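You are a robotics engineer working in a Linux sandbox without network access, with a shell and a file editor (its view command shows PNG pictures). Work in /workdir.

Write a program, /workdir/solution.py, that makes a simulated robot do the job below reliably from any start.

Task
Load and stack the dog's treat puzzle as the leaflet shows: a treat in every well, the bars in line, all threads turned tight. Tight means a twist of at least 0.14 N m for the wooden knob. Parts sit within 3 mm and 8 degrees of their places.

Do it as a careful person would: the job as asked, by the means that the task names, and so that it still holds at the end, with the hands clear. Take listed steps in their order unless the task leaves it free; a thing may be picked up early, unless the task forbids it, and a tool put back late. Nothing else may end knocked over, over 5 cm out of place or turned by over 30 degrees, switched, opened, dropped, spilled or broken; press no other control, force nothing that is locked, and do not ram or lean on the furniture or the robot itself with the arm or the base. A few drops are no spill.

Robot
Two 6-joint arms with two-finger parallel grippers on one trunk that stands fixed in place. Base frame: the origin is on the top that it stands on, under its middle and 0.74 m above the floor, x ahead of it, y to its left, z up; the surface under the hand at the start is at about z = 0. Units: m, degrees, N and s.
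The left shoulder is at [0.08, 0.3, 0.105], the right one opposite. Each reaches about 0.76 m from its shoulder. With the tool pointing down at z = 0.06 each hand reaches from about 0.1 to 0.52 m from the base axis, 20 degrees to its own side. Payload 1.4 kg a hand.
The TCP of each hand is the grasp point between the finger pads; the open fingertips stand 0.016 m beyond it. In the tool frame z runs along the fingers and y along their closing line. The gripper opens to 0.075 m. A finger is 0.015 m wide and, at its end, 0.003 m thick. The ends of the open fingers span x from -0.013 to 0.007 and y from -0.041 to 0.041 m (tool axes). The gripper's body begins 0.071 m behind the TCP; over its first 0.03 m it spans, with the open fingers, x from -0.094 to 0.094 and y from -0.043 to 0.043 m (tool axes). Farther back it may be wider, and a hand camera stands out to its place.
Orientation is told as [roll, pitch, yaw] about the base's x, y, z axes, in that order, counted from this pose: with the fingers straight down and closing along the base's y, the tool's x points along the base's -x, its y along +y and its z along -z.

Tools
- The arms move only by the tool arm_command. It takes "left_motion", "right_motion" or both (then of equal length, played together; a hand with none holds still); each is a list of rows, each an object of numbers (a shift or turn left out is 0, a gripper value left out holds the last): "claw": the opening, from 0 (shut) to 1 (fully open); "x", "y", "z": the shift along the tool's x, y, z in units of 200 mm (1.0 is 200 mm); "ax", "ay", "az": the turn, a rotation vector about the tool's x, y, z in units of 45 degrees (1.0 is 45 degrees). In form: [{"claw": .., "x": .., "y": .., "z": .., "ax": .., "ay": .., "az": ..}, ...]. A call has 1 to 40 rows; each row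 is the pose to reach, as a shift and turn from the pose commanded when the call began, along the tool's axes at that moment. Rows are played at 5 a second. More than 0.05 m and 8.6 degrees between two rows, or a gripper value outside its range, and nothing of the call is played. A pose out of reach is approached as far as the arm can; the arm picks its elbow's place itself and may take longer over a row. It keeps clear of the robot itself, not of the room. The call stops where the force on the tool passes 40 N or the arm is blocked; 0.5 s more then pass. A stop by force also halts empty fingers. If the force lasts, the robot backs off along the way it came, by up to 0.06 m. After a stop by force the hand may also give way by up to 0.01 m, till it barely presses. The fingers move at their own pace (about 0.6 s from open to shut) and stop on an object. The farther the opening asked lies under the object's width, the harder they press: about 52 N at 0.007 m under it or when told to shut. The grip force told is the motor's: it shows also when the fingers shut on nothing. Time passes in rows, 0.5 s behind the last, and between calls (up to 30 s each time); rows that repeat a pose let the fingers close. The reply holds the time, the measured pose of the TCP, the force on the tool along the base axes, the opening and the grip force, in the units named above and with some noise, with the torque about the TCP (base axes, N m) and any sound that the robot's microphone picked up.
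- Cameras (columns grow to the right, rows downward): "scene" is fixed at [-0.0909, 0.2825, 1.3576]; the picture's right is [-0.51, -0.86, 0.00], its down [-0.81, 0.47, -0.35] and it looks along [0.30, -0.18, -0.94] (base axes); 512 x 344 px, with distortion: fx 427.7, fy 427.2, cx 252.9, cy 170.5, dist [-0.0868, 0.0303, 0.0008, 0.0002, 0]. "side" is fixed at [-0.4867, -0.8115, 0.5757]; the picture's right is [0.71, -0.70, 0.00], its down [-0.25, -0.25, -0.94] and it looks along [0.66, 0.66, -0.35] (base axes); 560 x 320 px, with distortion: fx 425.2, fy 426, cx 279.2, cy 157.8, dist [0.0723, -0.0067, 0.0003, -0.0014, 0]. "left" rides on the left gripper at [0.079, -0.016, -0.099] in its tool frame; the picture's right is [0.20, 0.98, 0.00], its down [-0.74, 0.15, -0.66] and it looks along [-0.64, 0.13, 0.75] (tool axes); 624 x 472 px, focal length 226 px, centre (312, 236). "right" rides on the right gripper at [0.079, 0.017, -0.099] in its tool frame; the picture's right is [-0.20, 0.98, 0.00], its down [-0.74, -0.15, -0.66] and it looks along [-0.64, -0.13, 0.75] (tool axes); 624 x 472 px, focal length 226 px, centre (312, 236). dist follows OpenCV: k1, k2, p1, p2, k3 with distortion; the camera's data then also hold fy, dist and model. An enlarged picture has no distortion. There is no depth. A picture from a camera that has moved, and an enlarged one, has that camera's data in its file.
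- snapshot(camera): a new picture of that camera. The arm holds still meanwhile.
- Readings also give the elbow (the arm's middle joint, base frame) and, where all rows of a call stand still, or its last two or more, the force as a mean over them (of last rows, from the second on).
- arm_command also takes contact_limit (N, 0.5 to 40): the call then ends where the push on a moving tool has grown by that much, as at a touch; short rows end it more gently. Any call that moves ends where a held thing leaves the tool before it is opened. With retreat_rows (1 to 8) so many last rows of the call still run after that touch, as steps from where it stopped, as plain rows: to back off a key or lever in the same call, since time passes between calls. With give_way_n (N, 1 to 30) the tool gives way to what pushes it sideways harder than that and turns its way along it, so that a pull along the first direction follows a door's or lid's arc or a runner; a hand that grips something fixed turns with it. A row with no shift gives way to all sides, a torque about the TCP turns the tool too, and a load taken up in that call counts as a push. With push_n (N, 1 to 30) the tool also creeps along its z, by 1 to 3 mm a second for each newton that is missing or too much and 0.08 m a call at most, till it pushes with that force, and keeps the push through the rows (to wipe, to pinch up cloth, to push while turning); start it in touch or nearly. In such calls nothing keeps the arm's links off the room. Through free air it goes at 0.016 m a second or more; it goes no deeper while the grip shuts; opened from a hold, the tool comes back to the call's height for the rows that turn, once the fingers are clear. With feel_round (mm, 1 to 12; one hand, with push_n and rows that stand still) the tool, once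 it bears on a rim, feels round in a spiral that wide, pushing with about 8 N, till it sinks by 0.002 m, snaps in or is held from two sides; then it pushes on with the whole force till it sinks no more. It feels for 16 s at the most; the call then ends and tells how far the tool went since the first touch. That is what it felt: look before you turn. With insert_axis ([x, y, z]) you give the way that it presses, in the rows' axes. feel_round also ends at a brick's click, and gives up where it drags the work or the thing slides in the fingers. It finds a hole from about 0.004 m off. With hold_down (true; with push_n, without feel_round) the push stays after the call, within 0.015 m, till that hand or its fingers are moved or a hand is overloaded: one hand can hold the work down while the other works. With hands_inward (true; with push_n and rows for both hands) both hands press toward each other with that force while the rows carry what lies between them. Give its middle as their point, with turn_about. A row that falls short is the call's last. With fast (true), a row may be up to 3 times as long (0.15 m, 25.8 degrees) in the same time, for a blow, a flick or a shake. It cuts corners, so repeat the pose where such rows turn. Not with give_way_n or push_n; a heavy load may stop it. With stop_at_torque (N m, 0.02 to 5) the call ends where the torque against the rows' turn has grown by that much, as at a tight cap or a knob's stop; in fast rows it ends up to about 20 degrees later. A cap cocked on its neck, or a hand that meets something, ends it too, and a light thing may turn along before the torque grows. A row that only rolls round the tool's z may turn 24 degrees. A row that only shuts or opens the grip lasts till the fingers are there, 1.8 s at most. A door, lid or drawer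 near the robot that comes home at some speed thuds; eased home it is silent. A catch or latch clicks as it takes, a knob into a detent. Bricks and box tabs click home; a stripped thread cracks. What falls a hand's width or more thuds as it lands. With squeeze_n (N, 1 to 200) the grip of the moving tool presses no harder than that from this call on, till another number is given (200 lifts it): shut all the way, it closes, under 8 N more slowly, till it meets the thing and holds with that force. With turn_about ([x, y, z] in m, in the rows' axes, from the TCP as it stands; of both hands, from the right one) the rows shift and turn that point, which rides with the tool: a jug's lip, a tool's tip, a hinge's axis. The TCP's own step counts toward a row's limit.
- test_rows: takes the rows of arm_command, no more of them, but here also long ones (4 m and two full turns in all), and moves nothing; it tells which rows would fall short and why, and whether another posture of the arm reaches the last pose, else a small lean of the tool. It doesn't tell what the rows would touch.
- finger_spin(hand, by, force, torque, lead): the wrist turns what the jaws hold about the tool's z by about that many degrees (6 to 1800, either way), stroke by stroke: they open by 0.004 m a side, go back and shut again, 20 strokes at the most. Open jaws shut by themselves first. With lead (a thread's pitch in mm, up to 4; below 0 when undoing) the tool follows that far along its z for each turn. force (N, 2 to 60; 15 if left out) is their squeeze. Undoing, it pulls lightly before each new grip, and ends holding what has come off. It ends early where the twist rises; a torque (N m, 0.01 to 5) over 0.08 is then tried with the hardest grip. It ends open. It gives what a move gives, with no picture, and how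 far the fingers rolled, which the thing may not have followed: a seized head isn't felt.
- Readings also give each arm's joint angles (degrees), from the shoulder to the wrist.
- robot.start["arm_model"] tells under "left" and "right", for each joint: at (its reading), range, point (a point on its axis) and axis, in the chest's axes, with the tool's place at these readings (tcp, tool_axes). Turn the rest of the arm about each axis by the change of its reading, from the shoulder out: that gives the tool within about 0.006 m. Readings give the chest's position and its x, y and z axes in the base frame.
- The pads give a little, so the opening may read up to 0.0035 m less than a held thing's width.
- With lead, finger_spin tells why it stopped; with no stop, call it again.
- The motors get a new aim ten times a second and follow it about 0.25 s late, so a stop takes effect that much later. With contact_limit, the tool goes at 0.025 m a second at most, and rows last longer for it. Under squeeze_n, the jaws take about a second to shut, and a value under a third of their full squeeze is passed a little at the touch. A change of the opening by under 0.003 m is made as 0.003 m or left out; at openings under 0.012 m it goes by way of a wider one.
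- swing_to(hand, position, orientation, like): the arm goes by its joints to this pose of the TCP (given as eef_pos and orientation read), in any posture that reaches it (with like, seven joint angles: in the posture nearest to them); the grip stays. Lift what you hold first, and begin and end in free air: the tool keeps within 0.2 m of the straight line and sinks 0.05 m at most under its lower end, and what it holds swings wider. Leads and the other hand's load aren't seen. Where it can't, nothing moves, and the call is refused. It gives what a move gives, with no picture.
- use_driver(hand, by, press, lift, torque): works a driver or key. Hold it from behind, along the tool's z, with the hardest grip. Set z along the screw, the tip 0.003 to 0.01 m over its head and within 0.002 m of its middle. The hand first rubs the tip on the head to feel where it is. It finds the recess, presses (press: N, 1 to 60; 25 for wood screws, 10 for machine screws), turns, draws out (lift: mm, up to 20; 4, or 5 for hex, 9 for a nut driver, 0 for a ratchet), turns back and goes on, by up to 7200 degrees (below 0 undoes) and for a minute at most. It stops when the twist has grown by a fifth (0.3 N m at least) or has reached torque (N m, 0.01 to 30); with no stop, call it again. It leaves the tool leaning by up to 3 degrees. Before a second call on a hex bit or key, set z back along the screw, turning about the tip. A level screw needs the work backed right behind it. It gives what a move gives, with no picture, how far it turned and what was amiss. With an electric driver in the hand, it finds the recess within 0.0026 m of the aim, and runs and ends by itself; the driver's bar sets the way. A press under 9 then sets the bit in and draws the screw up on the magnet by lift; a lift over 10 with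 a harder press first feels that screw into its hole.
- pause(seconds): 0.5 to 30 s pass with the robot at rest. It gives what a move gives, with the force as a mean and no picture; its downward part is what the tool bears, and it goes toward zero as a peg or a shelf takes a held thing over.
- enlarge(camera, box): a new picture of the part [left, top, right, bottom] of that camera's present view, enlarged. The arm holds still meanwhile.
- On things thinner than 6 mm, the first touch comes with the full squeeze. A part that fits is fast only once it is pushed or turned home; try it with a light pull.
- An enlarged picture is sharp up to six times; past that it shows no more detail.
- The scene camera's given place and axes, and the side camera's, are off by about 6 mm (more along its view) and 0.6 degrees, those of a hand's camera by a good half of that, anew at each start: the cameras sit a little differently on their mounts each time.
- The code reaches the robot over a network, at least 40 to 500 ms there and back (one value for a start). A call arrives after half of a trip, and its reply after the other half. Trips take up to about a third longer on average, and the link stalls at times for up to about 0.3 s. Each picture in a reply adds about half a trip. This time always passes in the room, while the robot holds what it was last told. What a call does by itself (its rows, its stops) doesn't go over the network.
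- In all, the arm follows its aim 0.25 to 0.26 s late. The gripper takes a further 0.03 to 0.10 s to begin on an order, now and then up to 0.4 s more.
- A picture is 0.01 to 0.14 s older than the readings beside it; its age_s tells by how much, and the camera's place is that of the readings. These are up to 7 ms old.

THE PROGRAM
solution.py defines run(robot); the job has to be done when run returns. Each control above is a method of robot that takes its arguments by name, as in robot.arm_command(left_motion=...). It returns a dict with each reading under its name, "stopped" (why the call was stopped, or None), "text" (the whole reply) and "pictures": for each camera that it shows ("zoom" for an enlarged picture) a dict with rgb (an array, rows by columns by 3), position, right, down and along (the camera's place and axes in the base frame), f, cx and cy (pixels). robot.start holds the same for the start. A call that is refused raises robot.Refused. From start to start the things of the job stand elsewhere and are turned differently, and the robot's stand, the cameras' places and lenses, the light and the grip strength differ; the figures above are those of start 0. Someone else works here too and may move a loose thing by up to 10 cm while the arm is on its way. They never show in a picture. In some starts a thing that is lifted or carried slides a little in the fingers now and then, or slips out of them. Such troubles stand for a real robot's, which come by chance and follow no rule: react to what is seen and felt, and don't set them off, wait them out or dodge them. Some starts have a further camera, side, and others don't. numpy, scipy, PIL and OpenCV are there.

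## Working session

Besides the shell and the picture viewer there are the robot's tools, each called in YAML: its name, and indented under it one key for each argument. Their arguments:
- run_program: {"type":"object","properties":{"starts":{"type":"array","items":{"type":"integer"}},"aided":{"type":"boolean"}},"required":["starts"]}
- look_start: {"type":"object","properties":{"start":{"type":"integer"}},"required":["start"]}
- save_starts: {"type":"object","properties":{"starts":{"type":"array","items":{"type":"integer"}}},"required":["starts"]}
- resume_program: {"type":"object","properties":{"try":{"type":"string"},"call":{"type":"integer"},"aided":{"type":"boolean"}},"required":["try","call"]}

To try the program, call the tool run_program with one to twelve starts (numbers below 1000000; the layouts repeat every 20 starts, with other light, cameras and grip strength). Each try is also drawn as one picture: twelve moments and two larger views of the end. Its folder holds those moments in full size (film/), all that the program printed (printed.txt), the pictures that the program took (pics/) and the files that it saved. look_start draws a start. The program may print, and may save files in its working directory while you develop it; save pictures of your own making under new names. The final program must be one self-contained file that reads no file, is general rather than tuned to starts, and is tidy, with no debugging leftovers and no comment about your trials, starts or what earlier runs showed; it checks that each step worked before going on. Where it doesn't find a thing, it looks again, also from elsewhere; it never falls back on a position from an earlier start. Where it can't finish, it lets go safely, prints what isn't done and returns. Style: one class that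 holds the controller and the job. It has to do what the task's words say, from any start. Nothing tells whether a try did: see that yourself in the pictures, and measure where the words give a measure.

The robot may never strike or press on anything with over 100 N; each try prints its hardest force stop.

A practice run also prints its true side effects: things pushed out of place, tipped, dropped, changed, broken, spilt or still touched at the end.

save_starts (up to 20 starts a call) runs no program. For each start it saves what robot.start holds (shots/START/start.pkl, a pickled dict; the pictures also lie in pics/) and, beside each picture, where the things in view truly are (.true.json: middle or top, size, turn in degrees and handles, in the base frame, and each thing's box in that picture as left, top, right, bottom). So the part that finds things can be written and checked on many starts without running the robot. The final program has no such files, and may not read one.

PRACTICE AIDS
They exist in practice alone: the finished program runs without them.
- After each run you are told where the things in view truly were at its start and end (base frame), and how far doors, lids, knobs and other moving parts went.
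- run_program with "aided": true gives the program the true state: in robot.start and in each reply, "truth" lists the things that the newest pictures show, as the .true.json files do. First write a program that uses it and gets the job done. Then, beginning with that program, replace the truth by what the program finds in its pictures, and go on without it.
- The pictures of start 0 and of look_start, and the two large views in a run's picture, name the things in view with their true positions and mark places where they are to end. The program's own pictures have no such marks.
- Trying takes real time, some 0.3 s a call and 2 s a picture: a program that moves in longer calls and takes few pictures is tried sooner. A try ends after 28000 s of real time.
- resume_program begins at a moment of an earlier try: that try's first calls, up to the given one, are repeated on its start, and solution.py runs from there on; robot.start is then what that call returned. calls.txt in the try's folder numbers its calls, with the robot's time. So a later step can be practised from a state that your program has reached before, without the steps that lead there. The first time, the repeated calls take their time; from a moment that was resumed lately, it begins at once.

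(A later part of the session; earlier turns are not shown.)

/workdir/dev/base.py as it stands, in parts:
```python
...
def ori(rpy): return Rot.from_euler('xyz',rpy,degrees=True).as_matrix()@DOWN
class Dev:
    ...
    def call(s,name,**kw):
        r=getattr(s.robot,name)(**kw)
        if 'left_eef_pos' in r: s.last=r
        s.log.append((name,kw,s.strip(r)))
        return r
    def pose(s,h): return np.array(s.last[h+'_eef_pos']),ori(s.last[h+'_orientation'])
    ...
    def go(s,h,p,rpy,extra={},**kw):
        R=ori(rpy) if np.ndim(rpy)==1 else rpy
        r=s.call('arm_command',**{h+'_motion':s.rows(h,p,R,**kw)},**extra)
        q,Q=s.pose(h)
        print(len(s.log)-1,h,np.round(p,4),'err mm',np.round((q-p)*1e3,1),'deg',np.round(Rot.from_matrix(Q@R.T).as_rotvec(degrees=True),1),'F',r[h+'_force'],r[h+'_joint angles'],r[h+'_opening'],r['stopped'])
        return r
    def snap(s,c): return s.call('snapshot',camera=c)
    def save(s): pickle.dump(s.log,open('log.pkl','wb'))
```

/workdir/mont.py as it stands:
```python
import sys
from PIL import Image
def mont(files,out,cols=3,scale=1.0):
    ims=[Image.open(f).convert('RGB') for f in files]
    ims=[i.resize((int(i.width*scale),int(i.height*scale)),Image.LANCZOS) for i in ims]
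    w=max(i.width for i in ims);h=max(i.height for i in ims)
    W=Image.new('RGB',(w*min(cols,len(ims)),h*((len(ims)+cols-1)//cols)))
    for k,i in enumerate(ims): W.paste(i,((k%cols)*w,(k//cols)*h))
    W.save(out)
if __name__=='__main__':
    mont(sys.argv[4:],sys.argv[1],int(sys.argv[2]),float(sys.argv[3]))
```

```bash
cd /workdir; cat runs/003*/printed.txt | cut -c1-900; ls runs/003*/ runs/003*/pics | head -30
```

```text
/workdir/runs/003_start14 ['.link', 'solution.py', 'printed.txt', 'pics']
1 right [ 0.36 -0.2   0.17] err mm [  3.9  -9.9 -12.4] deg [ 0.2  0.8 -3.7] F [-1.5, -0.6, -3.5] [17.5, 21.2, 0.0, 72.0, 87.5, 89.6, -8.8] 0.075 None
time_s: 1.7
left_eef_pos: [0.3958, 0.2948, 0.1205]
left_orientation: [-0.5, 0.5, -0.1]
left_force: [1.4, -0.4, -0.8]
left_torque: [0.02, -0.02, -0.01]
left_opening: 0.075
left_grip_force: 0.0
left_joint angles: [0.6, 24.7, 0.0, 75.5, 80.3, 89.5, 0.5]
left_elbow: [0.19, 0.2991, 0.3452]
right_eef_pos: [0.3639, -0.2099, 0.1576]
right_orientation: [0.5, 0.6, 26.3]
right_force: [-1.5, -0.6, -3.5]
right_torque: [0.04, -0.06, -0.05]
right_opening: 0.075
right_grip_force: 0.1
right_joint angles: [17.5, 21.2, 0.0, 72.0, 87.5, 89.6, -8.8]
right_elbow: [0.17, -0.2651, 0.351]
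right hand out of reach, approached as far as the arm can: row 5 (row 5: joint 4 at its end (1 is at the shoulder); short by 0.012 m and 3.0 degrees)
right joints allow a turn about the tool's z of: [130.0, -110.0]
chest position: [0.0, 0.0002, 0.1051]
chest axes: [[1.0, 0.0, 0.0], [0.0, 1.0, 0.0], [0.0, 0.0, 1.0]] [] 1.2960138320922852
{'stopped': None, 'time_s': 1.7, 'left_eef_pos': [0.3958, 0.2948, 0.1205], 'left_orientation': [-0.5, 0.5, -0.1], 'left_force': [1.4, -0.4, -0.8], 'left_torque': [0.02, -0.02, -0.01], 'left_opening': 0.075, 'left_grip_force': 0.0, 'left_joint angles': [0.6, 24.7, 0.0, 75.5, 80.3, 89.5, 0.5], 'left_elbow': [0.19, 0.2991, 0.3452], 'right_eef_pos': [0.3639, -0.2099, 0.1576], 'right_orientation': [0.5, 0.6, 26.3], 'right_force': [-1.5, -0.6, -3.5], 'right_torque': [0.04, -0.06, -0.05], 'right_opening': 0.075, 'right_grip_force': 0.1, 'right_joint angles': [17.5, 21.2, 0.0, 72.0, 87.5, 89.6, -8.8], 'right_elbow': [0.17, -0.2651, 0.351], 'right hand out of reach, approached as far as the arm can': 'row 5 (row 5: joint 4 at its end (1 is at the shoulder); short by 0.012 m and 3.0 degrees)', "right joints allow a turn about the tool's z of": [130.0, -110.0], 'chest position': [0.0, 0.0002, 0.105
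taken ['stopped', 'text', 'taken', 'truth', 'pictures'] 2.1789920330047607
3 right [0.345 0.02  0.14 ] err mm [  15. -140.   10.] deg [  0.5  -0.3 -25.8] F [-3.9, -3.9, -3.0] [32.2, 28.0, 0.0, 63.7, 87.7, 89.9, -10.0] 0.075 None
5 right [0.346 0.02  0.14 ] err mm [  15.  -138.9   10.1] deg [  0.7  -0.5 -25.8] F [-3.1, -2.7, -2.3] [32.2, 28.2, 0.0, 63.4, 87.7, 89.9, -10.0] 0.075 None
6 right [0.347 0.02  0.14 ] err mm [  14.4 -139.    10.2] deg [  0.6  -0.5 -25.7] F [-3.9, -2.1, -2.3] [32.2, 28.2, 0.0, 63.3, 87.7, 89.9, -10.1] 0.075 None
8 right [0.348 0.02  0.14 ] err mm [  13.4 -139.    10.3] deg [  0.6  -0.5 -25.7] F [-4.1, -3.4, -1.8] [32.2, 28.2, 0.0, 63.3, 87.7, 89.9, -10.1] 0.075 None
9 right [0.349 0.02  0.14 ] err mm [  13.2 -139.4   10.4] deg [  0.7  -0.6 -25.7] F [-3.4, -2.4, -2.4] [32.1, 28.3, 0.0, 63.2, 87.7, 89.9, -10.2] 0.075 None
11 right [0.351 0.02  0.14 ] err mm [  12.5 -140.    10.2] deg [  0.8  -0.6 -25.5] F [0.2, 1.1, -0.2] [31.9, 28.4, 0.0, 63.0, 87.6, 89.9, -10.6] 0.075 None
13 right [0.355 0.02  0.14 ] err mm [  10.9 -142.3    9.4] deg [  0.7  -0.5 -25.2] F [-4.0, -2.5, -1.7] [31.5, 28.6, 0.0, 62.8, 87.7, 89.9, -11.3] 0.075 None
15 right [0.354 0.02  0.14 ] err mm [  11.9 -142.1    9.4] deg [  0.7  -0.5 -25.2] F [-1.4, -0.7, -1.1] [31.5, 28.6, 0.0, 62.9, 87.6, 89.9, -11.3] 0.075 None
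16 right [0.353 0.02  0.14 ] err mm [  12.3 -142.     9.8] deg [  0.7  -0.5 -25.2] F [-1.6, -0.2, -1.3] [31.6, 28.6, 0.0, 62.9, 87.6, 89.9, -11.2] 0.075 None
18 right [0.352 0.02  0.14 ] err mm [  13.3 -142.     9.8] deg [  0.7  -0.5 -25.2] F [-0.8, -0.4, 0.2] [31.6, 28.6, 0.0, 62.9, 87.6, 89.9, -11.3] 0.075 None
19 right [0.351 0.02  0.14 ] err mm [  14.1 -141.2    9.6] deg [  0.8  -0.6 -25.1] F [1.3, 0.9, 0.8] [31.7, 28.6, 0.0, 62.9, 87.6, 89.9, -11.2] 0.075 None
21 right [0.349 0.02  0.14 ] err mm [  15.4 -141.3    9.3] deg [  0.7  -0.5 -25. ] F [2.9, 1.6, 1.2] [31.8, 28.5, 0.0, 63.0, 87.6, 89.9, -11.2] 0.075 None
23 right [0.345 0.02  0.14 ] err mm [  17.2 -139.9    7.2] deg [  0.4  -0.1 -25.1] F [3.3, 1.1, 0.8] [32.1, 28.5, 0.0, 63.6, 87.5, 89.9, -10.8] 0.075 None
25 right [0.345 0.021 0.14 ] err mm [  16.5 -139.9    7.4] deg [  0.4  -0.1 -25.1] F [3.6, 2.5, 1.6] [32.2, 28.5, 0.0, 63.6, 87.5, 89.9, -10.7] 0.075 None
26 right [0.345 0.022 0.14 ] err mm [  16.4 -140.6    7.3] deg [  0.4  -0.1 -25.1] F [1.5, 0.2, 0.8] [32.3, 28.6, 0.0, 63.6, 87.5, 89.9, -10.7] 0.075 None
28 right [0.345 0.023 0.14 ] err mm [  16.3 -141.6    7.3] deg [  0.4  -0.1 -25.1] F [-1.5, -1.6, -1.3] [32.3, 28.6, 0.0, 63.5, 87.5, 89.9, -10.7] 0.075 None
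29 right [0.345 0.024 0.14 ] err mm [  16.4 -142.6    7.3] deg [  0.4  -0.1 -25.1] F [-0.6, -0.9, -1.2] [32.3, 28.6, 0.0, 63.5, 87.5, 89.9, -10.7] 0.075 None
31 right [0.345 0.026 0.14 ] err mm [  17.2 -142.1    9.3] deg [  0.8  -0.6 -25. ] F [0.3, -0.2, -0.1] [32.6, 28.6, 0.0, 62.9, 87.5, 89.9, -10.4] 0.075 None
33 right [0.345 0.03  0.14 ] err mm [  18.7 -141.5    8.2] deg [  0.9  -0.6 -25. ] F [-4.1, -4.1, -2.5] [33.0, 29.5, 0.0, 61.8, 87.6, 89.9, -10.0] 0.075 None
35 right [0.345 0.029 0.14 ] err mm [  18.8 -140.5    8.3] deg [  0.9  -0.6 -25. ] F [-1.1, -0.6, 0.0] [33.0, 29.4, 0.0, 61.9, 87.6, 89.9, -10.0] 0.075 None
36 right [0.345 0.028 0.14 ] err mm [  18.8 -139.5    8.3] deg [  0.9  -0.8 -25. ] F [1.7, 0.2, 1.4] [33.0, 29.4, 0.0, 61.9, 87.5, 89.9, -10.0] 0.075 None
38 right [0.345 0.027 0.14 ] err mm [  18.9 -138.9    8.3] deg [  0.9  -0.6 -25. ] F [2.4, 1.6, 1.4] [32.9, 29.4, 0.0, 61.9, 87.6, 89.9, -10.0] 0.075 None
39 right [0.345 0.026 0.14 ] err mm [  18.9 -137.9    8.3] deg [  0.9  -0.6 -25. ] F [1.9, 0.5, 2.5] [32.9, 29.4, 0.0, 61.9, 87.6, 89.9, -10.0] 0.075 None
41 right [0.345 0.024 0.14 ] err mm [  18.2 -137.5    7. ] deg [  0.6  -0.4 -25.2] F [2.8, 1.7, -0.5] [32.8, 29.4, 0.0, 62.3, 87.6, 89.9, -10.1] 0.075 None
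43 right [0.345 0.02  0.14 ] err mm [  14.7 -136.5    6.2] deg [  0.2  -0.  -25.2] F [4.5, 3.1, 2.7] [32.7, 28.7, 0.0, 63.7, 87.4, 89.9, -10.1] 0.075 None
45 right [0.345 0.02  0.141] err mm [  14.6 -136.5    5.1] deg [  0.2  -0.  -25.2] F [3.8, 2.5, 2.7] [32.7, 28.7, 0.0, 63.7, 87.4, 89.9, -10.1] 0.075 None
46 right [0.345 0.02  0.142] err mm [  14.4 -136.4    4.5] deg [  0.2  -0.  -25.2] F [3.9, 2.8, 1.3] [32.7, 28.6, 0.0, 63.7, 87.5, 89.9, -10.1] 0.075 None
48 right [0.345 0.02  0.143] err mm [  14.2 -136.5    3.5] deg [  0.2  -0.  -25.2] F [1.2, 0.5, -0.8] [32.7, 28.6, 0.0, 63.7, 87.6, 89.9, -10.1] 0.075 None
49 right [0.345 0.02  0.144] err mm [  14.3 -136.5    2.5] deg [  0.2  -0.  -25.2] F [1.3, 1.5, 0.4] [32.7, 28.6, 0.0, 63.7, 87.5, 89.9, -10.1] 0.075 None
51 right [0.345 0.02  0.146] err mm [  14.2 -136.8    0.6] deg [  0.1   0.  -25.2] F [1.0, 0.4, -0.2] [32.7, 28.6, 0.0, 63.7, 87.6, 89.9, -10.1] 0.075 None
53 right [0.345 0.02  0.15 ] err mm [  14.3 -136.8   -3.4] deg [  0.1   0.  -25.2] F [-0.1, -0.1, -0.9] [32.7, 28.6, 0.0, 63.7, 87.6, 89.9, -10.1] 0.075 None
55 right [0.345 0.02  0.149] err mm [  14.3 -136.5   -2.5] deg [  0.1   0.  -25.2] F [0.7, 0.9, -0.3] [32.7, 28.6, 0.0, 63.7, 87.6, 89.9, -10.1] 0.075 None
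56 right [0.345 0.02  0.148] err mm [  14.5 -136.6   -1.5] deg [  0.2  -0.  -25.2] F [0.8, 0.8, 0.4] [32.7, 28.6, 0.0, 63.7, 87.5, 89.9, -10.1] 0.075 None
58 right [0.345 0.02  0.147] err mm [ 1.440e+01 -1.368e+02 -1.000e-01] deg [  0.3  -0.1 -25.2] F [1.1, 1.9, 0.1] [32.7, 28.5, 0.0, 63.8, 87.4, 89.9, -10.1] 0.075 None
59 right [0.345 0.02  0.146] err mm [  13.7 -137.    -0.5] deg [  0.3  -0.1 -25.2] F [5.6, 2.9, 2.9] [32.7, 28.3, 0.0, 64.4, 87.1, 89.9, -10.1] 0.075 None
61 right [0.345 0.02  0.144] err mm [  13.6 -137.1   -0. ] deg [  0.1   0.  -25.2] F [3.4, 1.4, 1.0] [32.7, 28.3, 0.0, 64.7, 86.8, 89.9, -10.1] 0.075 None
63 right [0.345 0.02  0.14 ] err mm [  13.9 -137.     0. ] deg [  0.2  -0.  -25.2] F [4.0, 3.0, 1.2] [32.7, 28.1, 0.0, 65.9, 85.8, 89.9, -10.1] 0.075 None
65 right [0.345 0.02  0.14 ] err mm [  13.6 -136.8   -0.5] deg [  0.4  -0.1 -25.2] F [3.8, 2.5, 0.7] [32.7, 27.8, 0.0, 66.5, 85.4, 89.8, -10.1] 0.0561 None
67 right [0.345 0.02  0.14 ] err mm [  13.5 -136.9   -0.4] deg [  0.3  -0.1 -25.2] F [1.2, 0.4, -0.4] [32.7, 27.9, 0.0, 66.4, 85.4, 89.8, -10.1] 0.038 None
69 right [0.345 0.02  0.14 ] err mm [  13.9 -136.6   -0.2] deg [  0.5  -0.3 -25.2] F [2.9, 1.5, 2.9] [32.7, 27.6, 0.0, 66.6, 85.1, 89.8, -10.1] 0.0189 None
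71 right [0.345 0.02  0.14 ] err mm [  13.9 -136.7   -0.2] deg [  0.6  -0.3 -25.2] F [1.8, 1.7, -0.3] [32.7, 27.7, 0.0, 66.6, 85.1, 89.8, -10.1] 0.0 None
73 left [0.4  0.28 0.1 ] err mm [ 0.2  0.2 -2.4] deg [0.2 0.5 0.6] F [4.2, -0.8, 1.3] [10.7, 17.0, 0.0, 91.2, 72.3, 90.1, -78.7] 0.075 None
75 left [0.38 0.28 0.06] err mm [ 2.1  0.7 -0.8] deg [-0.   0.4  0.2] F [5.0, -0.7, -0.3] [11.1, 14.3, 0.0, 103.6, 62.5, 90.0, -78.7] 0.075 None
63.97636604309082
runs/003_start14/:
calls.txt
film
film.png
log.pkl
pics
printed.txt
solution.py

runs/003_start14/pics:
000_left.json
000_left.png
000_right.json
000_right.png
000_scene.json
000_scene.png
000_side.json
000_side.png
002_right.json
002_right.png
004_right.json
004_right.png
008_right.json
008_right.png
011_right.json
011_right.png
014_right.json
014_right.png
016_right.json
016_right.png
```

```bash
cd /workdir && cat > dev/kin.py <<'EOF'
import numpy as np
from scipy.spatial.transform import Rotation as Rot
class Kin:
    def __init__(s,m,chest):
        i=[0,1,3,4,5,6]
        s.at=np.radians(np.array(m['at'])[i]); s.rng=np.radians(np.array(m['range'])[i])
        s.pt=np.array(m['point'])[i]+chest; a=np.array(m['axis'])[i]; s.ax=a/np.linalg.norm(a,axis=1)[:,None]
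        s.tcp=np.array(m['tcp'])+chest; s.R=Rot.from_matrix(np.array(m['tool_axes']).T).as_matrix()
    def fk(s,q,jac=False):
        R=np.eye(3); t=np.zeros(3); A=[];P=[]
        for a,p,d in zip(s.ax,s.pt,q-s.at):
            A.append(R@a);P.append(R@p+t)
            K=np.array([[0,-a[2],a[1]],[a[2],0,-a[0]],[-a[1],a[0],0]])
            Q=np.eye(3)+np.sin(d)*K+(1-np.cos(d))*K@K
            t=t+R@(p-Q@p); R=R@Q
        x=R@s.tcp+t
        if jac:
            A=np.array(A);P=np.array(P)
            return x,R@s.R,np.r_[np.cross(A,x-P).T,A.T]
        return x,R@s.R
    def ik(s,p,R,q=None):
        q=s.at.copy() if q is None else q.copy()
        for i in range(60):
            x,Q,J=s.fk(q,True)
            e=np.r_[p-x,Rot.from_matrix(R@Q.T).as_rotvec()]
            if np.linalg.norm(e)<1e-5: return q
            dq=np.linalg.solve(J.T@J+1e-5*np.eye(6),J.T@e)
            q+=dq*min(1,0.3/np.abs(dq).max())
        return None
EOF
python3 -c "
import sys; sys.path.insert(0,'dev')
from kin import *; from base import *
st=pickle.load(open('shots/0/start.pkl','rb'))
k=Kin(st['arm_model']['right'],np.array(st['chest position']))
np.set_printoptions(suppress=True,linewidth=200,precision=1)
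for tilt in (0,-3,-6,-10,-20):
  print('pitch',tilt)
  for r in (0.12,0.15,0.2,0.25,0.3,0.35,0.4,0.45,0.5,0.52,0.55,0.57,0.6,0.62):
    zs=[]
    for z in np.arange(0.01,0.35,0.005):
        q=k.ik(np.array([0.06+r,-0.3,z]),ori([0,tilt,0]))
        if q is not None and np.all(q>k.rng[:,0]) and np.all(q<k.rng[:,1]): zs.append(z)
    print('  r',r,(round(min(zs),3),round(max(zs),3)) if zs else None,end='')
  print()
import json
for s in range(20):
    b=json.load(open(f'shots/{s}/pics/000_scene.true.json'))['things'][0]
    c=np.array(b['centre'][:2]);u=np.array([np.cos(np.radians(b['yaw'])),np.sin(np.radians(b['yaw']))])
    print(s,c*1000,b['yaw'],'R',[round(np.linalg.norm(c+a*u-[0.06,-0.3]),3).item() for a in (-.066,0,.066)],'L',[round(np.linalg.norm(c+a*u-[0.06,0.3]),3).item() for a in (-.066,0,.066)])
" | sed 's/np.float64//g'; cd runs/003*/pics; python3 ../../../mont.py /workdir/view/a.png 2 1.2 002_right.png 004_right.png 068_right.png 072_right.png 074_left.png 076_left.png || ls
```

```text
pitch 0
  r 0.12 ((0.01), (0.155))  r 0.15 ((0.01), (0.165))  r 0.2 ((0.01), (0.175))  r 0.25 ((0.01), (0.175))  r 0.3 ((0.01), (0.165))  r 0.35 ((0.01), (0.145))  r 0.4 ((0.01), (0.11))  r 0.45 ((0.01), (0.05))  r 0.5 None  r 0.52 None  r 0.55 None  r 0.57 None  r 0.6 None  r 0.62 None
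pitch -3
  r 0.12 ((0.01), (0.165))  r 0.15 ((0.01), (0.175))  r 0.2 ((0.01), (0.185))  r 0.25 ((0.01), (0.19))  r 0.3 ((0.01), (0.18))  r 0.35 ((0.01), (0.16))  r 0.4 ((0.01), (0.13))  r 0.45 ((0.01), (0.075))  r 0.5 None  r 0.52 None  r 0.55 None  r 0.57 None  r 0.6 None  r 0.62 None
pitch -6
  r 0.12 ((0.01), (0.17))  r 0.15 ((0.01), (0.185))  r 0.2 ((0.01), (0.195))  r 0.25 ((0.01), (0.2))  r 0.3 ((0.01), (0.195))  r 0.35 ((0.01), (0.175))  r 0.4 ((0.01), (0.145))  r 0.45 ((0.01), (0.1))  r 0.5 None  r 0.52 None  r 0.55 None  r 0.57 None  r 0.6 None  r 0.62 None
pitch -10
  r 0.12 ((0.01), (0.18))  r 0.15 ((0.01), (0.195))  r 0.2 ((0.01), (0.21))  r 0.25 ((0.01), (0.215))  r 0.3 ((0.01), (0.21))  r 0.35 ((0.01), (0.195))  r 0.4 ((0.01), (0.17))  r 0.45 ((0.01), (0.125))  r 0.5 ((0.01), (0.045))  r 0.52 None  r 0.55 None  r 0.57 None  r 0.6 None  r 0.62 None
pitch -20
  r 0.12 ((0.01), (0.21))  r 0.15 ((0.01), (0.225))  r 0.2 ((0.01), (0.25))  r 0.25 ((0.01), (0.255))  r 0.3 ((0.01), (0.255))  r 0.35 ((0.01), (0.25))  r 0.4 ((0.01), (0.225))  r 0.45 ((0.01), (0.19))  r 0.5 ((0.01), (0.135))  r 0.52 ((0.01), (0.095))  r 0.55 ((0.01), (0.025))  r 0.57 None  r 0.6 None  r 0.62 None
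0 [418. 101.] 71.0 R [0.477, 0.538, 0.599] L [0.426, 0.41, 0.403]
1 [302. -51.] -12.0 R [0.317, 0.347, 0.386] L [0.381, 0.426, 0.476]
2 [268.  31.] 18.0 R [0.343, 0.391, 0.444] L [0.324, 0.34, 0.368]
3 [313.  54.] 167.0 R [0.464, 0.435, 0.414] L [0.411, 0.353, 0.298]
4 [335.  91.] 174.0 R [0.513, 0.478, 0.45] L [0.403, 0.345, 0.291]
5 [324.  90.] -24.0 R [0.464, 0.471, 0.487] L [0.274, 0.337, 0.402]
6 [336.  35.] -28.0 R [0.426, 0.434, 0.452] L [0.32, 0.383, 0.446]
7 [317.  83.] 58.0 R [0.395, 0.461, 0.527] L [0.352, 0.336, 0.333]
8 [227.  84.] -1.0 R [0.398, 0.419, 0.448] L [0.237, 0.273, 0.318]
9 [249. 122.] -165.0 R [0.507, 0.462, 0.424] L [0.3, 0.26, 0.232]
10 [358.  88.] -91.0 R [0.544, 0.489, 0.438] L [0.333, 0.366, 0.407]
11 [351.  76.] -20.0 R [0.46, 0.475, 0.5] L [0.305, 0.367, 0.431]
12 [299. -30.] 29.0 R [0.299, 0.361, 0.423] L [0.405, 0.407, 0.421]
13 [403.  -6.] -106.0 R [0.508, 0.452, 0.398] L [0.435, 0.46, 0.492]
14 [326.  -8.] 68.0 R [0.334, 0.395, 0.457] L [0.441, 0.407, 0.381]
15 [280. 112.] 36.0 R [0.409, 0.467, 0.527] L [0.281, 0.289, 0.311]
16 [270.  55.] 21.0 R [0.363, 0.412, 0.466] L [0.307, 0.323, 0.35]
17 [280. -28.] 167.0 R [0.383, 0.35, 0.326] L [0.445, 0.395, 0.35]
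18 [314.  55.] 174.0 R [0.473, 0.437, 0.408] L [0.407, 0.353, 0.304]
19 [318. -24.] 7.0 R [0.33, 0.378, 0.431] L [0.384, 0.414, 0.452]
000_left.json
000_left.png
000_right.json
000_right.png
000_scene.json
000_scene.png
000_side.json
000_side.png
002_right.json
002_right.png
004_right.json
004_right.png
008_right.json
008_right.png
011_right.json
011_right.png
014_right.json
014_right.png
016_right.json
016_right.png
019_right.json
019_right.png
023_right.json
023_right.png
025_right.json
025_right.png
027_right.json
027_right.png
031_right.json
031_right.png
034_right.json
034_right.png
037_right.json
037_right.png
039_right.json
039_right.png
042_right.json
042_right.png
046_right.json
046_right.png
048_right.json
048_right.png
050_right.json
050_right.png
054_right.json
054_right.png
057_right.json
057_right.png
060_right.json
060_right.png
062_right.json
062_right.png
065_right.json
065_right.png
069_right.json
069_right.png
071_right.json
071_right.png
073_right.json
073_right.png
076_right.json
076_right.png
078_right.json
078_right.png
080_right.json
080_right.png
083_right.json
083_right.png
085_left.json
085_left.png
088_left.json
088_left.pngTraceback (most recent call last):
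  File "/workdir/runs/003_start14/pics/../../../mont.py", line 11, in <module>
    mont(sys.argv[4:],sys.argv[1],int(sys.argv[2]),float(sys.argv[3]))
    ~~~~^^^^^^^^^^^^^^^^^^^^^^^^^^^^^^^^^^^^^^^^^^^^^^^^^^^^^^^^^^^^^^
  File "/workdir/runs/003_start14/pics/../../../mont.py", line 4, in mont
    ims=[Image.open(f).convert('RGB') for f in files]
         ~~~~~~~~~~^^^
    fp = builtins.open(filename, "rb")
FileNotFoundError: [Errno 2] No such file or directory: '068_right.png'
```

View /workdir/view/a.png

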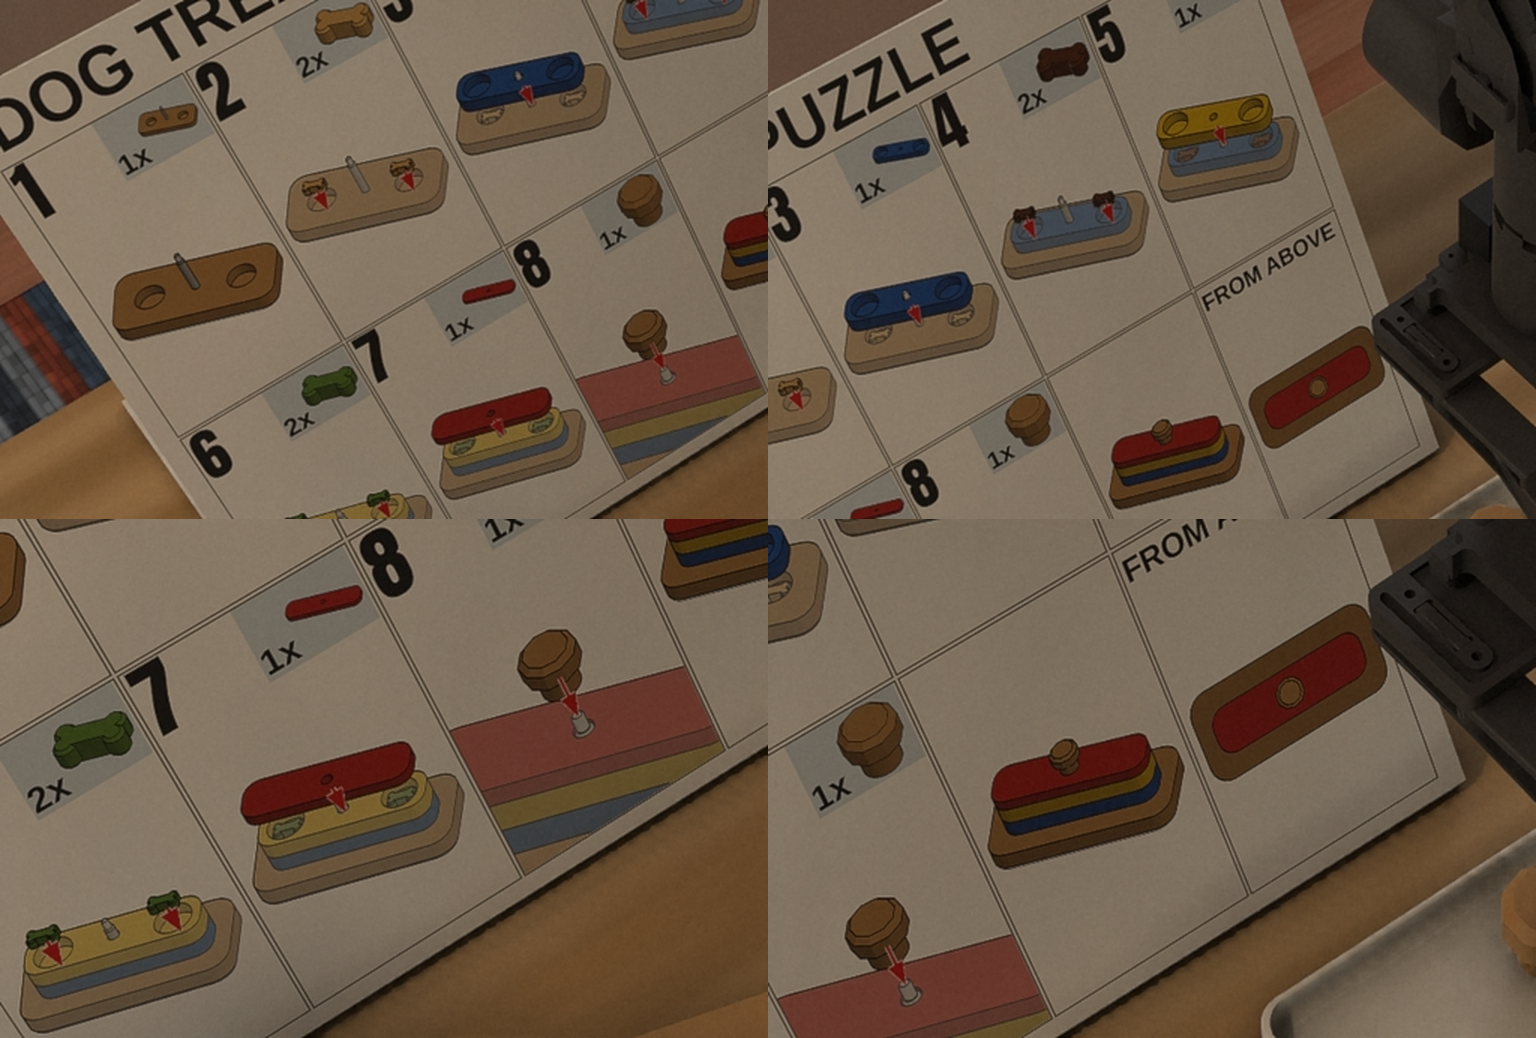

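```bash
cd /workdir && python3 - <<'EOF'
import re
s=open('dev/base.py').read()
s=s.replace("    def snap(s,c): return s.call('snapshot',camera=c)\n","""    def snap(s,c):
        r=s.call('snapshot',camera=c); cv2.imwrite('s%03d_%s.png'%(len(s.log)-1,c),r['pictures'][c]['rgb'][...,::-1]); return r
    def zoom(s,c,X,half,pic=None):
        p=pic or s.robot.start['pictures'][c]
        X=np.array(X)-p['position']; z=X@p['along']
        u=p['cx']+p['f']*(X@p['right'])/z; v=p['cy']+p['f']*(X@p['down'])/z; h=p['f']*half/z
        H,W=p['rgb'].shape[:2]
        return s.box(c,[u-h*W/H,v-h,u+h*W/H,v+h])
    def box(s,c,b):
        r=s.call('enlarge',camera=c,box=[int(x) for x in b]); cv2.imwrite('s%03d_z%s.png'%(len(s.log)-1,c),r['pictures']['zoom']['rgb'][...,::-1]); return r
    def ok(s,h,p,rpy):
        k=Kin(s.robot.start['arm_model'][h],np.array(s.robot.start['chest position']))
        q=k.ik(np.array(p),ori(rpy) if np.ndim(rpy)==1 else rpy)
        return q is not None and np.all(q>k.rng[:,0]+.03) and np.all(q<k.rng[:,1]-.03)
""")
s=s.replace("r['stopped'])\n","r['stopped'],[v for k,v in r.items() if 'reach' in k])\n")
s="import numpy as np\nnp.set_printoptions(suppress=True,linewidth=200)\n"+s
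open('dev/base.py','w').write(s)
EOF
cat > dev/e2.py <<'EOF'
def run(robot):
    d=Dev(robot)
    T={t['name']:t for t in robot.start['truth']}
    b=T['treat puzzle base']; c=np.array(b['centre']); print(b)
    # fingers
    for cl in (1,0.75,0.5,0.25,0.0,1):
        d.call('arm_command',left_motion=[{'claw':cl}]*3,right_motion=[{'claw':cl}]*3)
        d.snap('right'); d.snap('left')
        if cl in(0,0.25): d.box('right',[232,130,392,250])
    p,_=d.pose('right')
    d.zoom('side',p+[0,0,0.04],0.09); d.zoom('scene',p+[0,0,0.04],0.1)
    d.go('right',[0.3,-0.42,0.12],[0,0,-50]);p,_=d.pose('right'); d.zoom('side',p+[0,0,0.04],0.07);d.zoom('side',p+[0,0,0.08],0.14); d.zoom('scene',p+[0,0,0.04],0.1)
    d.go('right',[0.3,-0.42,0.12],[0,0,25]);p,_=d.pose('right'); d.zoom('side',p+[0,0,0.04],0.07);d.zoom('side',p+[0,0,0.08],0.14)
    k=np.array(T['wooden knob']['centre'])
    d.zoom('side',k,0.06); d.zoom('scene',k,0.06); d.zoom('side',c,0.09); d.zoom('scene',c,0.13); d.zoom('scene',c,0.07)
    d.go('left',[0.38,0.33,0.1],[0,0,-90]); d.snap('left')
    d.go('left',[0.38,0.33,0.06],[0,0,-90]); d.snap('left')
    d.go('left',[0.38,0.33,0.13],[0,0,-60]); d.snap('left')
    P=np.array([c[0]+0.01,c[1]+0.03,0.13])
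    d.go('left',P,[0,0,-45]); d.snap('left')
    d.zoom('scene',[0.38,0.33,0.02],0.14)
    for ax in range(3):
        for k in [1,2,3,4,6,10,9,8,7,6,4,0]:
            e=np.zeros(3); e[ax]=k*1e-3
            d.go('left',P+e,[0,0,-45])
            if k in (2,4,10,8,6,0): d.snap('left')
    for i in range(4):
        r=d.call('pause',seconds=1); print(r['left_eef_pos'],r['left_joint angles'],r['left_force'])
    d.go('left',[0.40,0.12,0.2],[0,-35,0]); d.snap('left')
    d.box('left',[200,100,480,310])
    d.go('left',[0.44,0.2,0.12],[0,-20,0]); d.snap('left')
    d.box('left',[200,100,480,310])
    d.save()
EOF
cat dev/base.py dev/kin.py dev/e2.py > solution.py
```

```text
(no output)
```

run_program:
  starts: [18]
  aided: true

```text
start 18: the program ran to its end; ended at 69 s after 113 calls; force stops 0; side effects: none; picture: runs/004_start18/film.png
truly, at the start (base frame, m): treat puzzle base middle [0.314, 0.055, 0.049], turned 174.0 degrees; beige dog treat middle [0.398, -0.13, 0.011], turned -75.0 degrees; beige dog treat middle [0.298, -0.233, 0.011], turned -93.0 degrees; blue treat bar middle [0.38, 0.33, 0.015], turned -90.0 degrees; brown dog treat middle [0.337, -0.19, 0.011], turned -176.0 degrees; brown dog treat middle [0.388, -0.188, 0.011], turned -4.0 degrees; yellow treat bar middle [0.465, 0.33, 0.015], turned -90.0 degrees; green dog treat middle [0.346, -0.14, 0.011], turned -93.0 degrees; green dog treat middle [0.434, -0.248, 0.011], turned 166.0 degrees; red cover bar middle [0.295, 0.33, 0.011], turned -90.0 degrees; wooden knob middle [0.452, -0.182, 0.02], turned 92.0 degrees; puzzle parts tray middle [0.38, 0.33, 0.007], turned -90.0 degrees; dog treat tray middle [0.37, -0.185, 0.007], turned -88.0 degrees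; leaflet middle [0.629, 0.062, 0.133], turned -90.0 degrees; cooling tray middle [0.595, -0.38, -0.188], turned -90.0 degrees
truly, at the end (base frame, m): treat puzzle base middle [0.314, 0.055, 0.049], turned 174.0 degrees; beige dog treat middle [0.398, -0.13, 0.011], turned -75.0 degrees; beige dog treat middle [0.298, -0.233, 0.011], turned -93.0 degrees; blue treat bar middle [0.38, 0.33, 0.015], turned -90.0 degrees; brown dog treat middle [0.337, -0.19, 0.011], turned -176.0 degrees; brown dog treat middle [0.388, -0.188, 0.011], turned -4.0 degrees; yellow treat bar middle [0.465, 0.33, 0.015], turned -90.0 degrees; green dog treat middle [0.346, -0.14, 0.011], turned -93.0 degrees; green dog treat middle [0.434, -0.248, 0.011], turned 166.0 degrees; red cover bar middle [0.295, 0.33, 0.011], turned -90.0 degrees; wooden knob middle [0.452, -0.182, 0.02], turned 92.0 degrees; puzzle parts tray middle [0.38, 0.33, 0.007], turned -90.0 degrees; leaflet middle [0.629, 0.062, 0.133], turned -90.0 degrees; dog treat tray middle [0.37, -0.185, 0.007], turned -88.0 degrees; cooling tray middle [0.595, -0.38, -0.188], turned -90.0 degrees
0.1 -0.1] F [-3.8, 2.6, -2.5] [39.6, 25.1, 0.0, 72.3, 82.5, 89.9, -5.5] 0.0746 None []
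84 left [0.324 0.085 0.131] err mm [-0.1  1.7  0.7] deg [-0.2 -0.1 -0.1] F [-2.7, 3.5, -1.8] [39.6, 25.1, 0.0, 72.3, 82.4, 89.9, -5.5] 0.0746 None []
85 left [0.324 0.085 0.132] err mm [0.2 1.9 0.6] deg [-0.2 -0.1 -0.1] F [-3.4, 3.2, -1.5] [39.6, 25.1, 0.0, 72.1, 82.7, 89.9, -5.5] 0.0746 None []
87 left [0.324 0.085 0.133] err mm [0.4 1.7 1.6] deg [-0.2 -0.1 -0.1] F [-1.9, 2.9, -2.5] [39.6, 25.1, 0.0, 71.6, 83.0, 89.9, -5.5] 0.0746 None []
88 left [0.324 0.085 0.134] err mm [-0.9  0.6  1.4] deg [-0.3 -0.1 -0.2] F [-3.8, 4.5, -2.6] [39.8, 25.2, 0.0, 71.3, 83.3, 89.9, -5.4] 0.0746 None []
90 left [0.324 0.085 0.136] err mm [-0.2  1.   0.4] deg [-0.1  0.  -0.1] F [-0.1, 0.9, -1.3] [39.7, 25.3, 0.0, 70.9, 83.7, 89.9, -5.4] 0.0746 None []
92 left [0.324 0.085 0.14 ] err mm [-0.8  0.6  0.6] deg [-0.2 -0.1 -0.1] F [-2.6, 3.2, -2.1] [39.8, 25.4, 0.0, 69.8, 84.6, 89.9, -5.3] 0.0746 None []
94 left [0.324 0.085 0.139] err mm [-0.9  0.3  1.5] deg [-0.3 -0.1 -0.1] F [-3.3, 2.6, -1.0] [39.9, 25.4, 0.0, 69.9, 84.5, 89.9, -5.3] 0.0746 None []
95 left [0.324 0.085 0.138] err mm [-0.9  0.4  2.5] deg [-0.3 -0.1 -0.1] F [-0.6, 1.8, -0.1] [39.8, 25.4, 0.0, 69.9, 84.5, 89.9, -5.3] 0.0746 None []
97 left [0.324 0.085 0.137] err mm [-0.9  0.4  3.5] deg [-0.3 -0.1 -0.1] F [-0.7, 0.8, 1.3] [39.8, 25.3, 0.0, 69.9, 84.5, 89.9, -5.3] 0.0746 None []
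98 left [0.324 0.085 0.136] err mm [-0.7  0.3  4.4] deg [-0.3 -0.1 -0.1] F [1.6, -0.2, 1.9] [39.8, 25.3, 0.0, 69.9, 84.4, 89.9, -5.3] 0.0746 None []
100 left [0.324 0.085 0.134] err mm [-0.5 -0.1  5.1] deg [-0.3 -0.1 -0.1] F [1.3, 0.1, 1.8] [39.8, 25.3, 0.0, 70.2, 84.2, 89.9, -5.3] 0.0746 None []
102 left [0.324 0.085 0.13 ] err mm [-0.5 -0.2  4.2] deg [-0.2 -0.1 -0.1] F [3.5, -3.3, 2.7] [39.9, 25.3, 0.0, 71.4, 83.1, 89.9, -5.3] 0.0746 None []
[0.3235, 0.0849, 0.134] [39.8, 25.3, 0.0, 71.5, 83.1, 89.9, -5.3] [0.7, -0.4, 1.1]
[0.3235, 0.0849, 0.134] [39.8, 25.3, 0.0, 71.5, 83.1, 89.9, -5.3] [1.0, -0.1, 1.7]
[0.3235, 0.0849, 0.134] [39.8, 25.3, 0.0, 71.5, 83.1, 89.9, -5.3] [0.3, 0.4, 2.0]
[0.3235, 0.0849, 0.134] [39.8, 25.3, 0.0, 71.5, 83.1, 89.9, -5.3] [1.1, 0.3, 2.2]
108 left [0.4  0.12 0.2 ] err mm [-2.1 -2.8 -3.6] deg [ 0.2  0.9 -1. ] F [4.6, -3.5, 4.3] [33.0, 7.0, 0.0, 83.9, 59.3, 107.4, 27.3] 0.0746 None []
111 left [0.44 0.2  0.12] err mm [-3.9 -0.8  2.3] deg [0.1 0.1 0.5] F [-6.2, 0.5, -2.3] [15.7, 17.3, 0.0, 85.1, 58.5, 95.5, 15.2] 0.0746 None []
```

```bash
cd /workdir; head -42 runs/004*/printed.txt | cut -c1-200; ls runs/004*/ | tr '\n' ' '
```

```text
{'name': 'treat puzzle base', 'centre': [0.314, 0.055, 0.049], 'size': [0.24, 0.11, 0.099], 'yaw': 174.0, 'tilt': 0, 'foot_top_z': [0.0, 0.099]}
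23 right [ 0.3  -0.42  0.12] err mm [ 2.9 -0.8  0.2] deg [0.5 0.5 0.4] F [2.0, -1.5, 1.7] [-29.7, 9.3, 0.0, 95.7, 75.6, 89.9, 19.9] 0.075 None []
27 right [ 0.3  -0.42  0.12] err mm [ 1.1  0.  -1.4] deg [ 0.3  0.3 -0.5] F [5.0, -1.5, 2.2] [-19.9, 6.2, 0.0, 99.5, 74.7, 89.9, -44.5] 0.075 None []
35 left [0.38 0.33 0.1 ] err mm [ 0.4 -2.3 -1.7] deg [-0.2  0.6  0.4] F [3.5, -1.1, 2.6] [2.8, 11.5, 0.0, 98.0, 71.1, 89.8, -86.8] 0.0746 None []
37 left [0.38 0.33 0.06] err mm [ 1.  -1.4  5.3] deg [-0.3 -0.6  0.3] F [-1.4, -0.3, 1.6] [2.6, 11.7, 0.0, 105.4, 62.4, 89.8, -87.1] 0.0746 None []
39 left [0.38 0.33 0.13] err mm [-1.9 -1.4 -0.4] deg [-0.2 -0.4 -0.5] F [-0.2, -0.4, -0.7] [1.5, 14.6, 0.0, 87.0, 78.1, 89.8, -59.0] 0.0746 None []
41 left [0.324 0.085 0.13 ] err mm [-1.8  2.7  2.7] deg [-0.2 -0.1 -0.2] F [-4.2, 3.9, -2.1] [39.7, 24.6, 0.0, 72.8, 82.5, 89.9, -5.5] 0.0746 None []
44 left [0.325 0.085 0.13 ] err mm [-1.7  1.5  2.3] deg [-0.2 -0.1 -0.3] F [-3.5, 3.5, -1.6] [39.7, 24.9, 0.0, 72.4, 82.5, 89.9, -5.5] 0.0746 None []
45 left [0.326 0.085 0.13 ] err mm [-2.2  0.4  2. ] deg [-0.2 -0.1 -0.3] F [-1.0, 1.3, -0.1] [39.8, 25.2, 0.0, 72.0, 82.6, 89.9, -5.5] 0.0746 None []
47 left [0.327 0.085 0.13 ] err mm [-2.5  0.4  1.7] deg [-0.1  0.  -0.2] F [-3.4, 1.9, -2.6] [39.7, 25.5, 0.0, 71.8, 82.7, 89.9, -5.5] 0.0746 None []
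48 left [0.328 0.085 0.13 ] err mm [-2.2  0.2  1.6] deg [-0.2 -0.1 -0.1] F [-3.6, 2.7, -2.4] [39.6, 25.7, 0.0, 71.4, 82.7, 89.9, -5.5] 0.0746 None []
50 left [0.33  0.085 0.13 ] err mm [-1.9 -1.   1.5] deg [-0.2 -0.1 -0.1] F [-3.7, 2.6, -2.0] [39.5, 26.3, 0.0, 70.6, 83.0, 89.9, -5.5] 0.0746 None []
52 left [0.334 0.085 0.13 ] err mm [-2.7 -1.9  1.5] deg [-0.2 -0.1 -0. ] F [-5.7, 2.5, -1.7] [39.3, 27.1, 0.0, 69.4, 83.3, 89.9, -5.7] 0.0746 None []
54 left [0.333 0.085 0.13 ] err mm [-1.7 -1.9  1.5] deg [-0.2 -0.1  0.1] F [-2.6, 1.1, -1.4] [39.3, 27.1, 0.0, 69.4, 83.3, 89.9, -5.7] 0.0746 None []
55 left [0.332 0.085 0.13 ] err mm [-0.8 -1.9  1.5] deg [-0.2 -0.1 -0. ] F [-1.2, 0.8, -0.3] [39.3, 27.1, 0.0, 69.5, 83.3, 89.9, -5.7] 0.0746 None []
57 left [0.331 0.085 0.13 ] err mm [-0.1 -2.2  1.4] deg [-0.3 -0.1 -0. ] F [1.2, -0.7, 0.8] [39.3, 27.0, 0.0, 69.5, 83.2, 89.9, -5.7] 0.0746 None []
58 left [0.33  0.085 0.13 ] err mm [ 0.9 -1.7  1.2] deg [-0.2 -0.1 -0. ] F [3.2, -3.3, 3.1] [39.3, 27.0, 0.0, 69.6, 83.2, 89.9, -5.7] 0.0746 None []
60 left [0.328 0.085 0.13 ] err mm [ 0.5 -1.1 -1.4] deg [ 0.2  0.5 -0.2] F [2.8, -2.2, 2.0] [39.5, 26.9, 0.0, 70.4, 83.1, 89.9, -5.7] 0.0746 None []
62 left [0.324 0.085 0.13 ] err mm [ 1.1 -0.1 -3. ] deg [ 0.5  0.8 -0.1] F [5.0, -3.3, 2.3] [39.7, 26.6, 0.0, 71.4, 82.9, 89.9, -5.4] 0.0746 None []
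64 left [0.324 0.086 0.13 ] err mm [ 0.6 -0.4 -2.8] deg [ 0.5  0.8 -0.1] F [3.3, -2.1, 2.4] [39.7, 26.4, 0.0, 71.7, 82.9, 89.9, -5.5] 0.0746 None []
65 left [0.324 0.087 0.13 ] err mm [ 0.3 -0.9 -2.6] deg [ 0.5  0.8 -0.1] F [2.9, -2.9, 1.9] [39.6, 26.2, 0.0, 71.9, 82.9, 89.9, -5.5] 0.0746 None []
67 left [0.324 0.088 0.13 ] err mm [-0.3 -1.5 -2.3] deg [ 0.5  0.8 -0.1] F [2.5, -2.8, 1.1] [39.6, 26.1, 0.0, 72.0, 82.8, 89.9, -5.5] 0.0746 None []
68 left [0.324 0.089 0.13 ] err mm [-1.  -1.1 -2.8] deg [0.5 0.8 0. ] F [4.0, -2.6, 1.6] [39.5, 25.7, 0.0, 72.7, 82.5, 89.9, -5.5] 0.0746 None []
70 left [0.324 0.091 0.13 ] err mm [-1.2 -1.3 -2. ] deg [0.5 0.8 0.1] F [2.7, -3.4, 1.5] [39.4, 25.3, 0.0, 73.1, 82.5, 89.9, -5.5] 0.0746 None []
72 left [0.324 0.095 0.13 ] err mm [-1.3 -3.5 -2.9] deg [0.5 0.8 0.1] F [3.9, -3.8, 1.8] [39.1, 25.0, 0.0, 73.6, 82.3, 89.9, -5.8] 0.0746 None []
74 left [0.324 0.094 0.13 ] err mm [-1.3 -2.5 -2.9] deg [0.5 0.8 0.1] F [2.6, -3.9, 2.0] [39.1, 25.0, 0.0, 73.6, 82.3, 89.9, -5.8] 0.0746 None []
75 left [0.324 0.093 0.13 ] err mm [-1.4 -1.6 -2.9] deg [0.5 0.8 0.1] F [1.2, -2.0, 1.2] [39.1, 25.0, 0.0, 73.6, 82.3, 89.9, -5.8] 0.0746 None []
77 left [0.324 0.092 0.13 ] err mm [-1.5 -0.7 -2.9] deg [0.5 0.8 0.1] F [-0.4, -0.9, -0.2] [39.2, 25.1, 0.0, 73.6, 82.3, 89.9, -5.8] 0.0746 None []
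78 left [0.324 0.091 0.13 ] err mm [-1.8  0.  -2.8] deg [0.5 0.8 0. ] F [0.7, -0.2, -1.2] [39.2, 25.0, 0.0, 73.6, 82.3, 89.9, -5.8] 0.0746 None []
80 left [0.324 0.089 0.13 ] err mm [-2.2  1.4 -2.7] deg [ 0.5  0.8 -0.1] F [-0.4, -0.5, -1.1] [39.4, 25.0, 0.0, 73.6, 82.3, 89.9, -5.8] 0.0746 None []
82 left [0.324 0.085 0.13 ] err mm [0.  1.7 1.6] deg [-0.2 -0.1 -0.1] F [-3.8, 2.6, -2.5] [39.6, 25.1, 0.0, 72.3, 82.5, 89.9, -5.5] 0.0746 None []
84 left [0.324 0.085 0.131] err mm [-0.1  1.7  0.7] deg [-0.2 -0.1 -0.1] F [-2.7, 3.5, -1.8] [39.6, 25.1, 0.0, 72.3, 82.4, 89.9, -5.5] 0.0746 None []
85 left [0.324 0.085 0.132] err mm [0.2 1.9 0.6] deg [-0.2 -0.1 -0.1] F [-3.4, 3.2, -1.5] [39.6, 25.1, 0.0, 72.1, 82.7, 89.9, -5.5] 0.0746 None []
87 left [0.324 0.085 0.133] err mm [0.4 1.7 1.6] deg [-0.2 -0.1 -0.1] F [-1.9, 2.9, -2.5] [39.6, 25.1, 0.0, 71.6, 83.0, 89.9, -5.5] 0.0746 None []
88 left [0.324 0.085 0.134] err mm [-0.9  0.6  1.4] deg [-0.3 -0.1 -0.2] F [-3.8, 4.5, -2.6] [39.8, 25.2, 0.0, 71.3, 83.3, 89.9, -5.4] 0.0746 None []
90 left [0.324 0.085 0.136] err mm [-0.2  1.   0.4] deg [-0.1  0.  -0.1] F [-0.1, 0.9, -1.3] [39.7, 25.3, 0.0, 70.9, 83.7, 89.9, -5.4] 0.0746 None []
92 left [0.324 0.085 0.14 ] err mm [-0.8  0.6  0.6] deg [-0.2 -0.1 -0.1] F [-2.6, 3.2, -2.1] [39.8, 25.4, 0.0, 69.8, 84.6, 89.9, -5.3] 0.0746 None []
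94 left [0.324 0.085 0.139] err mm [-0.9  0.3  1.5] deg [-0.3 -0.1 -0.1] F [-3.3, 2.6, -1.0] [39.9, 25.4, 0.0, 69.9, 84.5, 89.9, -5.3] 0.0746 None []
95 left [0.324 0.085 0.138] err mm [-0.9  0.4  2.5] deg [-0.3 -0.1 -0.1] F [-0.6, 1.8, -0.1] [39.8, 25.4, 0.0, 69.9, 84.5, 89.9, -5.3] 0.0746 None []
97 left [0.324 0.085 0.137] err mm [-0.9  0.4  3.5] deg [-0.3 -0.1 -0.1] F [-0.7, 0.8, 1.3] [39.8, 25.3, 0.0, 69.9, 84.5, 89.9, -5.3] 0.0746 None []
98 left [0.324 0.085 0.136] err mm [-0.7  0.3  4.4] deg [-0.3 -0.1 -0.1] F [1.6, -0.2, 1.9] [39.8, 25.3, 0.0, 69.9, 84.4, 89.9, -5.3] 0.0746 None []
100 left [0.324 0.085 0.134] err mm [-0.5 -0.1  5.1] deg [-0.3 -0.1 -0.1] F [1.3, 0.1, 1.8] [39.8, 25.3, 0.0, 70.2, 84.2, 89.9, -5.3] 0.0746 None []
calls.txt film film.png log.pkl pics printed.txt s002_right.png s003_left.png s005_right.png s006_left.png s008_right.png s009_left.png s011_right.png s012_left.png s013_zright.png s015_right.png s016_left.png s017_zright.png s019_right.png s020_left.png s021_zside.png s022_zscene.png s024_zside.png s025_zside.png s026_zscene.png s028_zside.png s029_zside.png s030_zside.png s031_zscene.png s032_zside.png s033_zscene.png s034_zscene.png s036_left.png s038_left.png s040_left.png s042_left.png s043_zscene.png s046_left.png s049_left.png s051_left.png s053_left.png s056_left.png s059_left.png s061_left.png s063_left.png s066_left.png s069_left.png s071_left.png s073_left.png s076_left.png s079_left.png s081_left.png s083_left.png s086_left.png s089_left.png s091_left.png s093_left.png s096_left.png s099_left.png s101_left.png s103_left.png s109_left.png s110_zleft.png s112_left.png s113_zleft.png solution.py 
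```

```bash
cd /workdir/runs/004*/ && python3 ../../mont.py ../../view/a.png 3 1 s013* s017* s021* s024* s025* s026* s028* s029* s030* ;  python3 ../../mont.py ../../view/b.png 3 1 s031* s032* s034* s036* s038* s042* s043* s110* s113*
```

```text
(no output)
```

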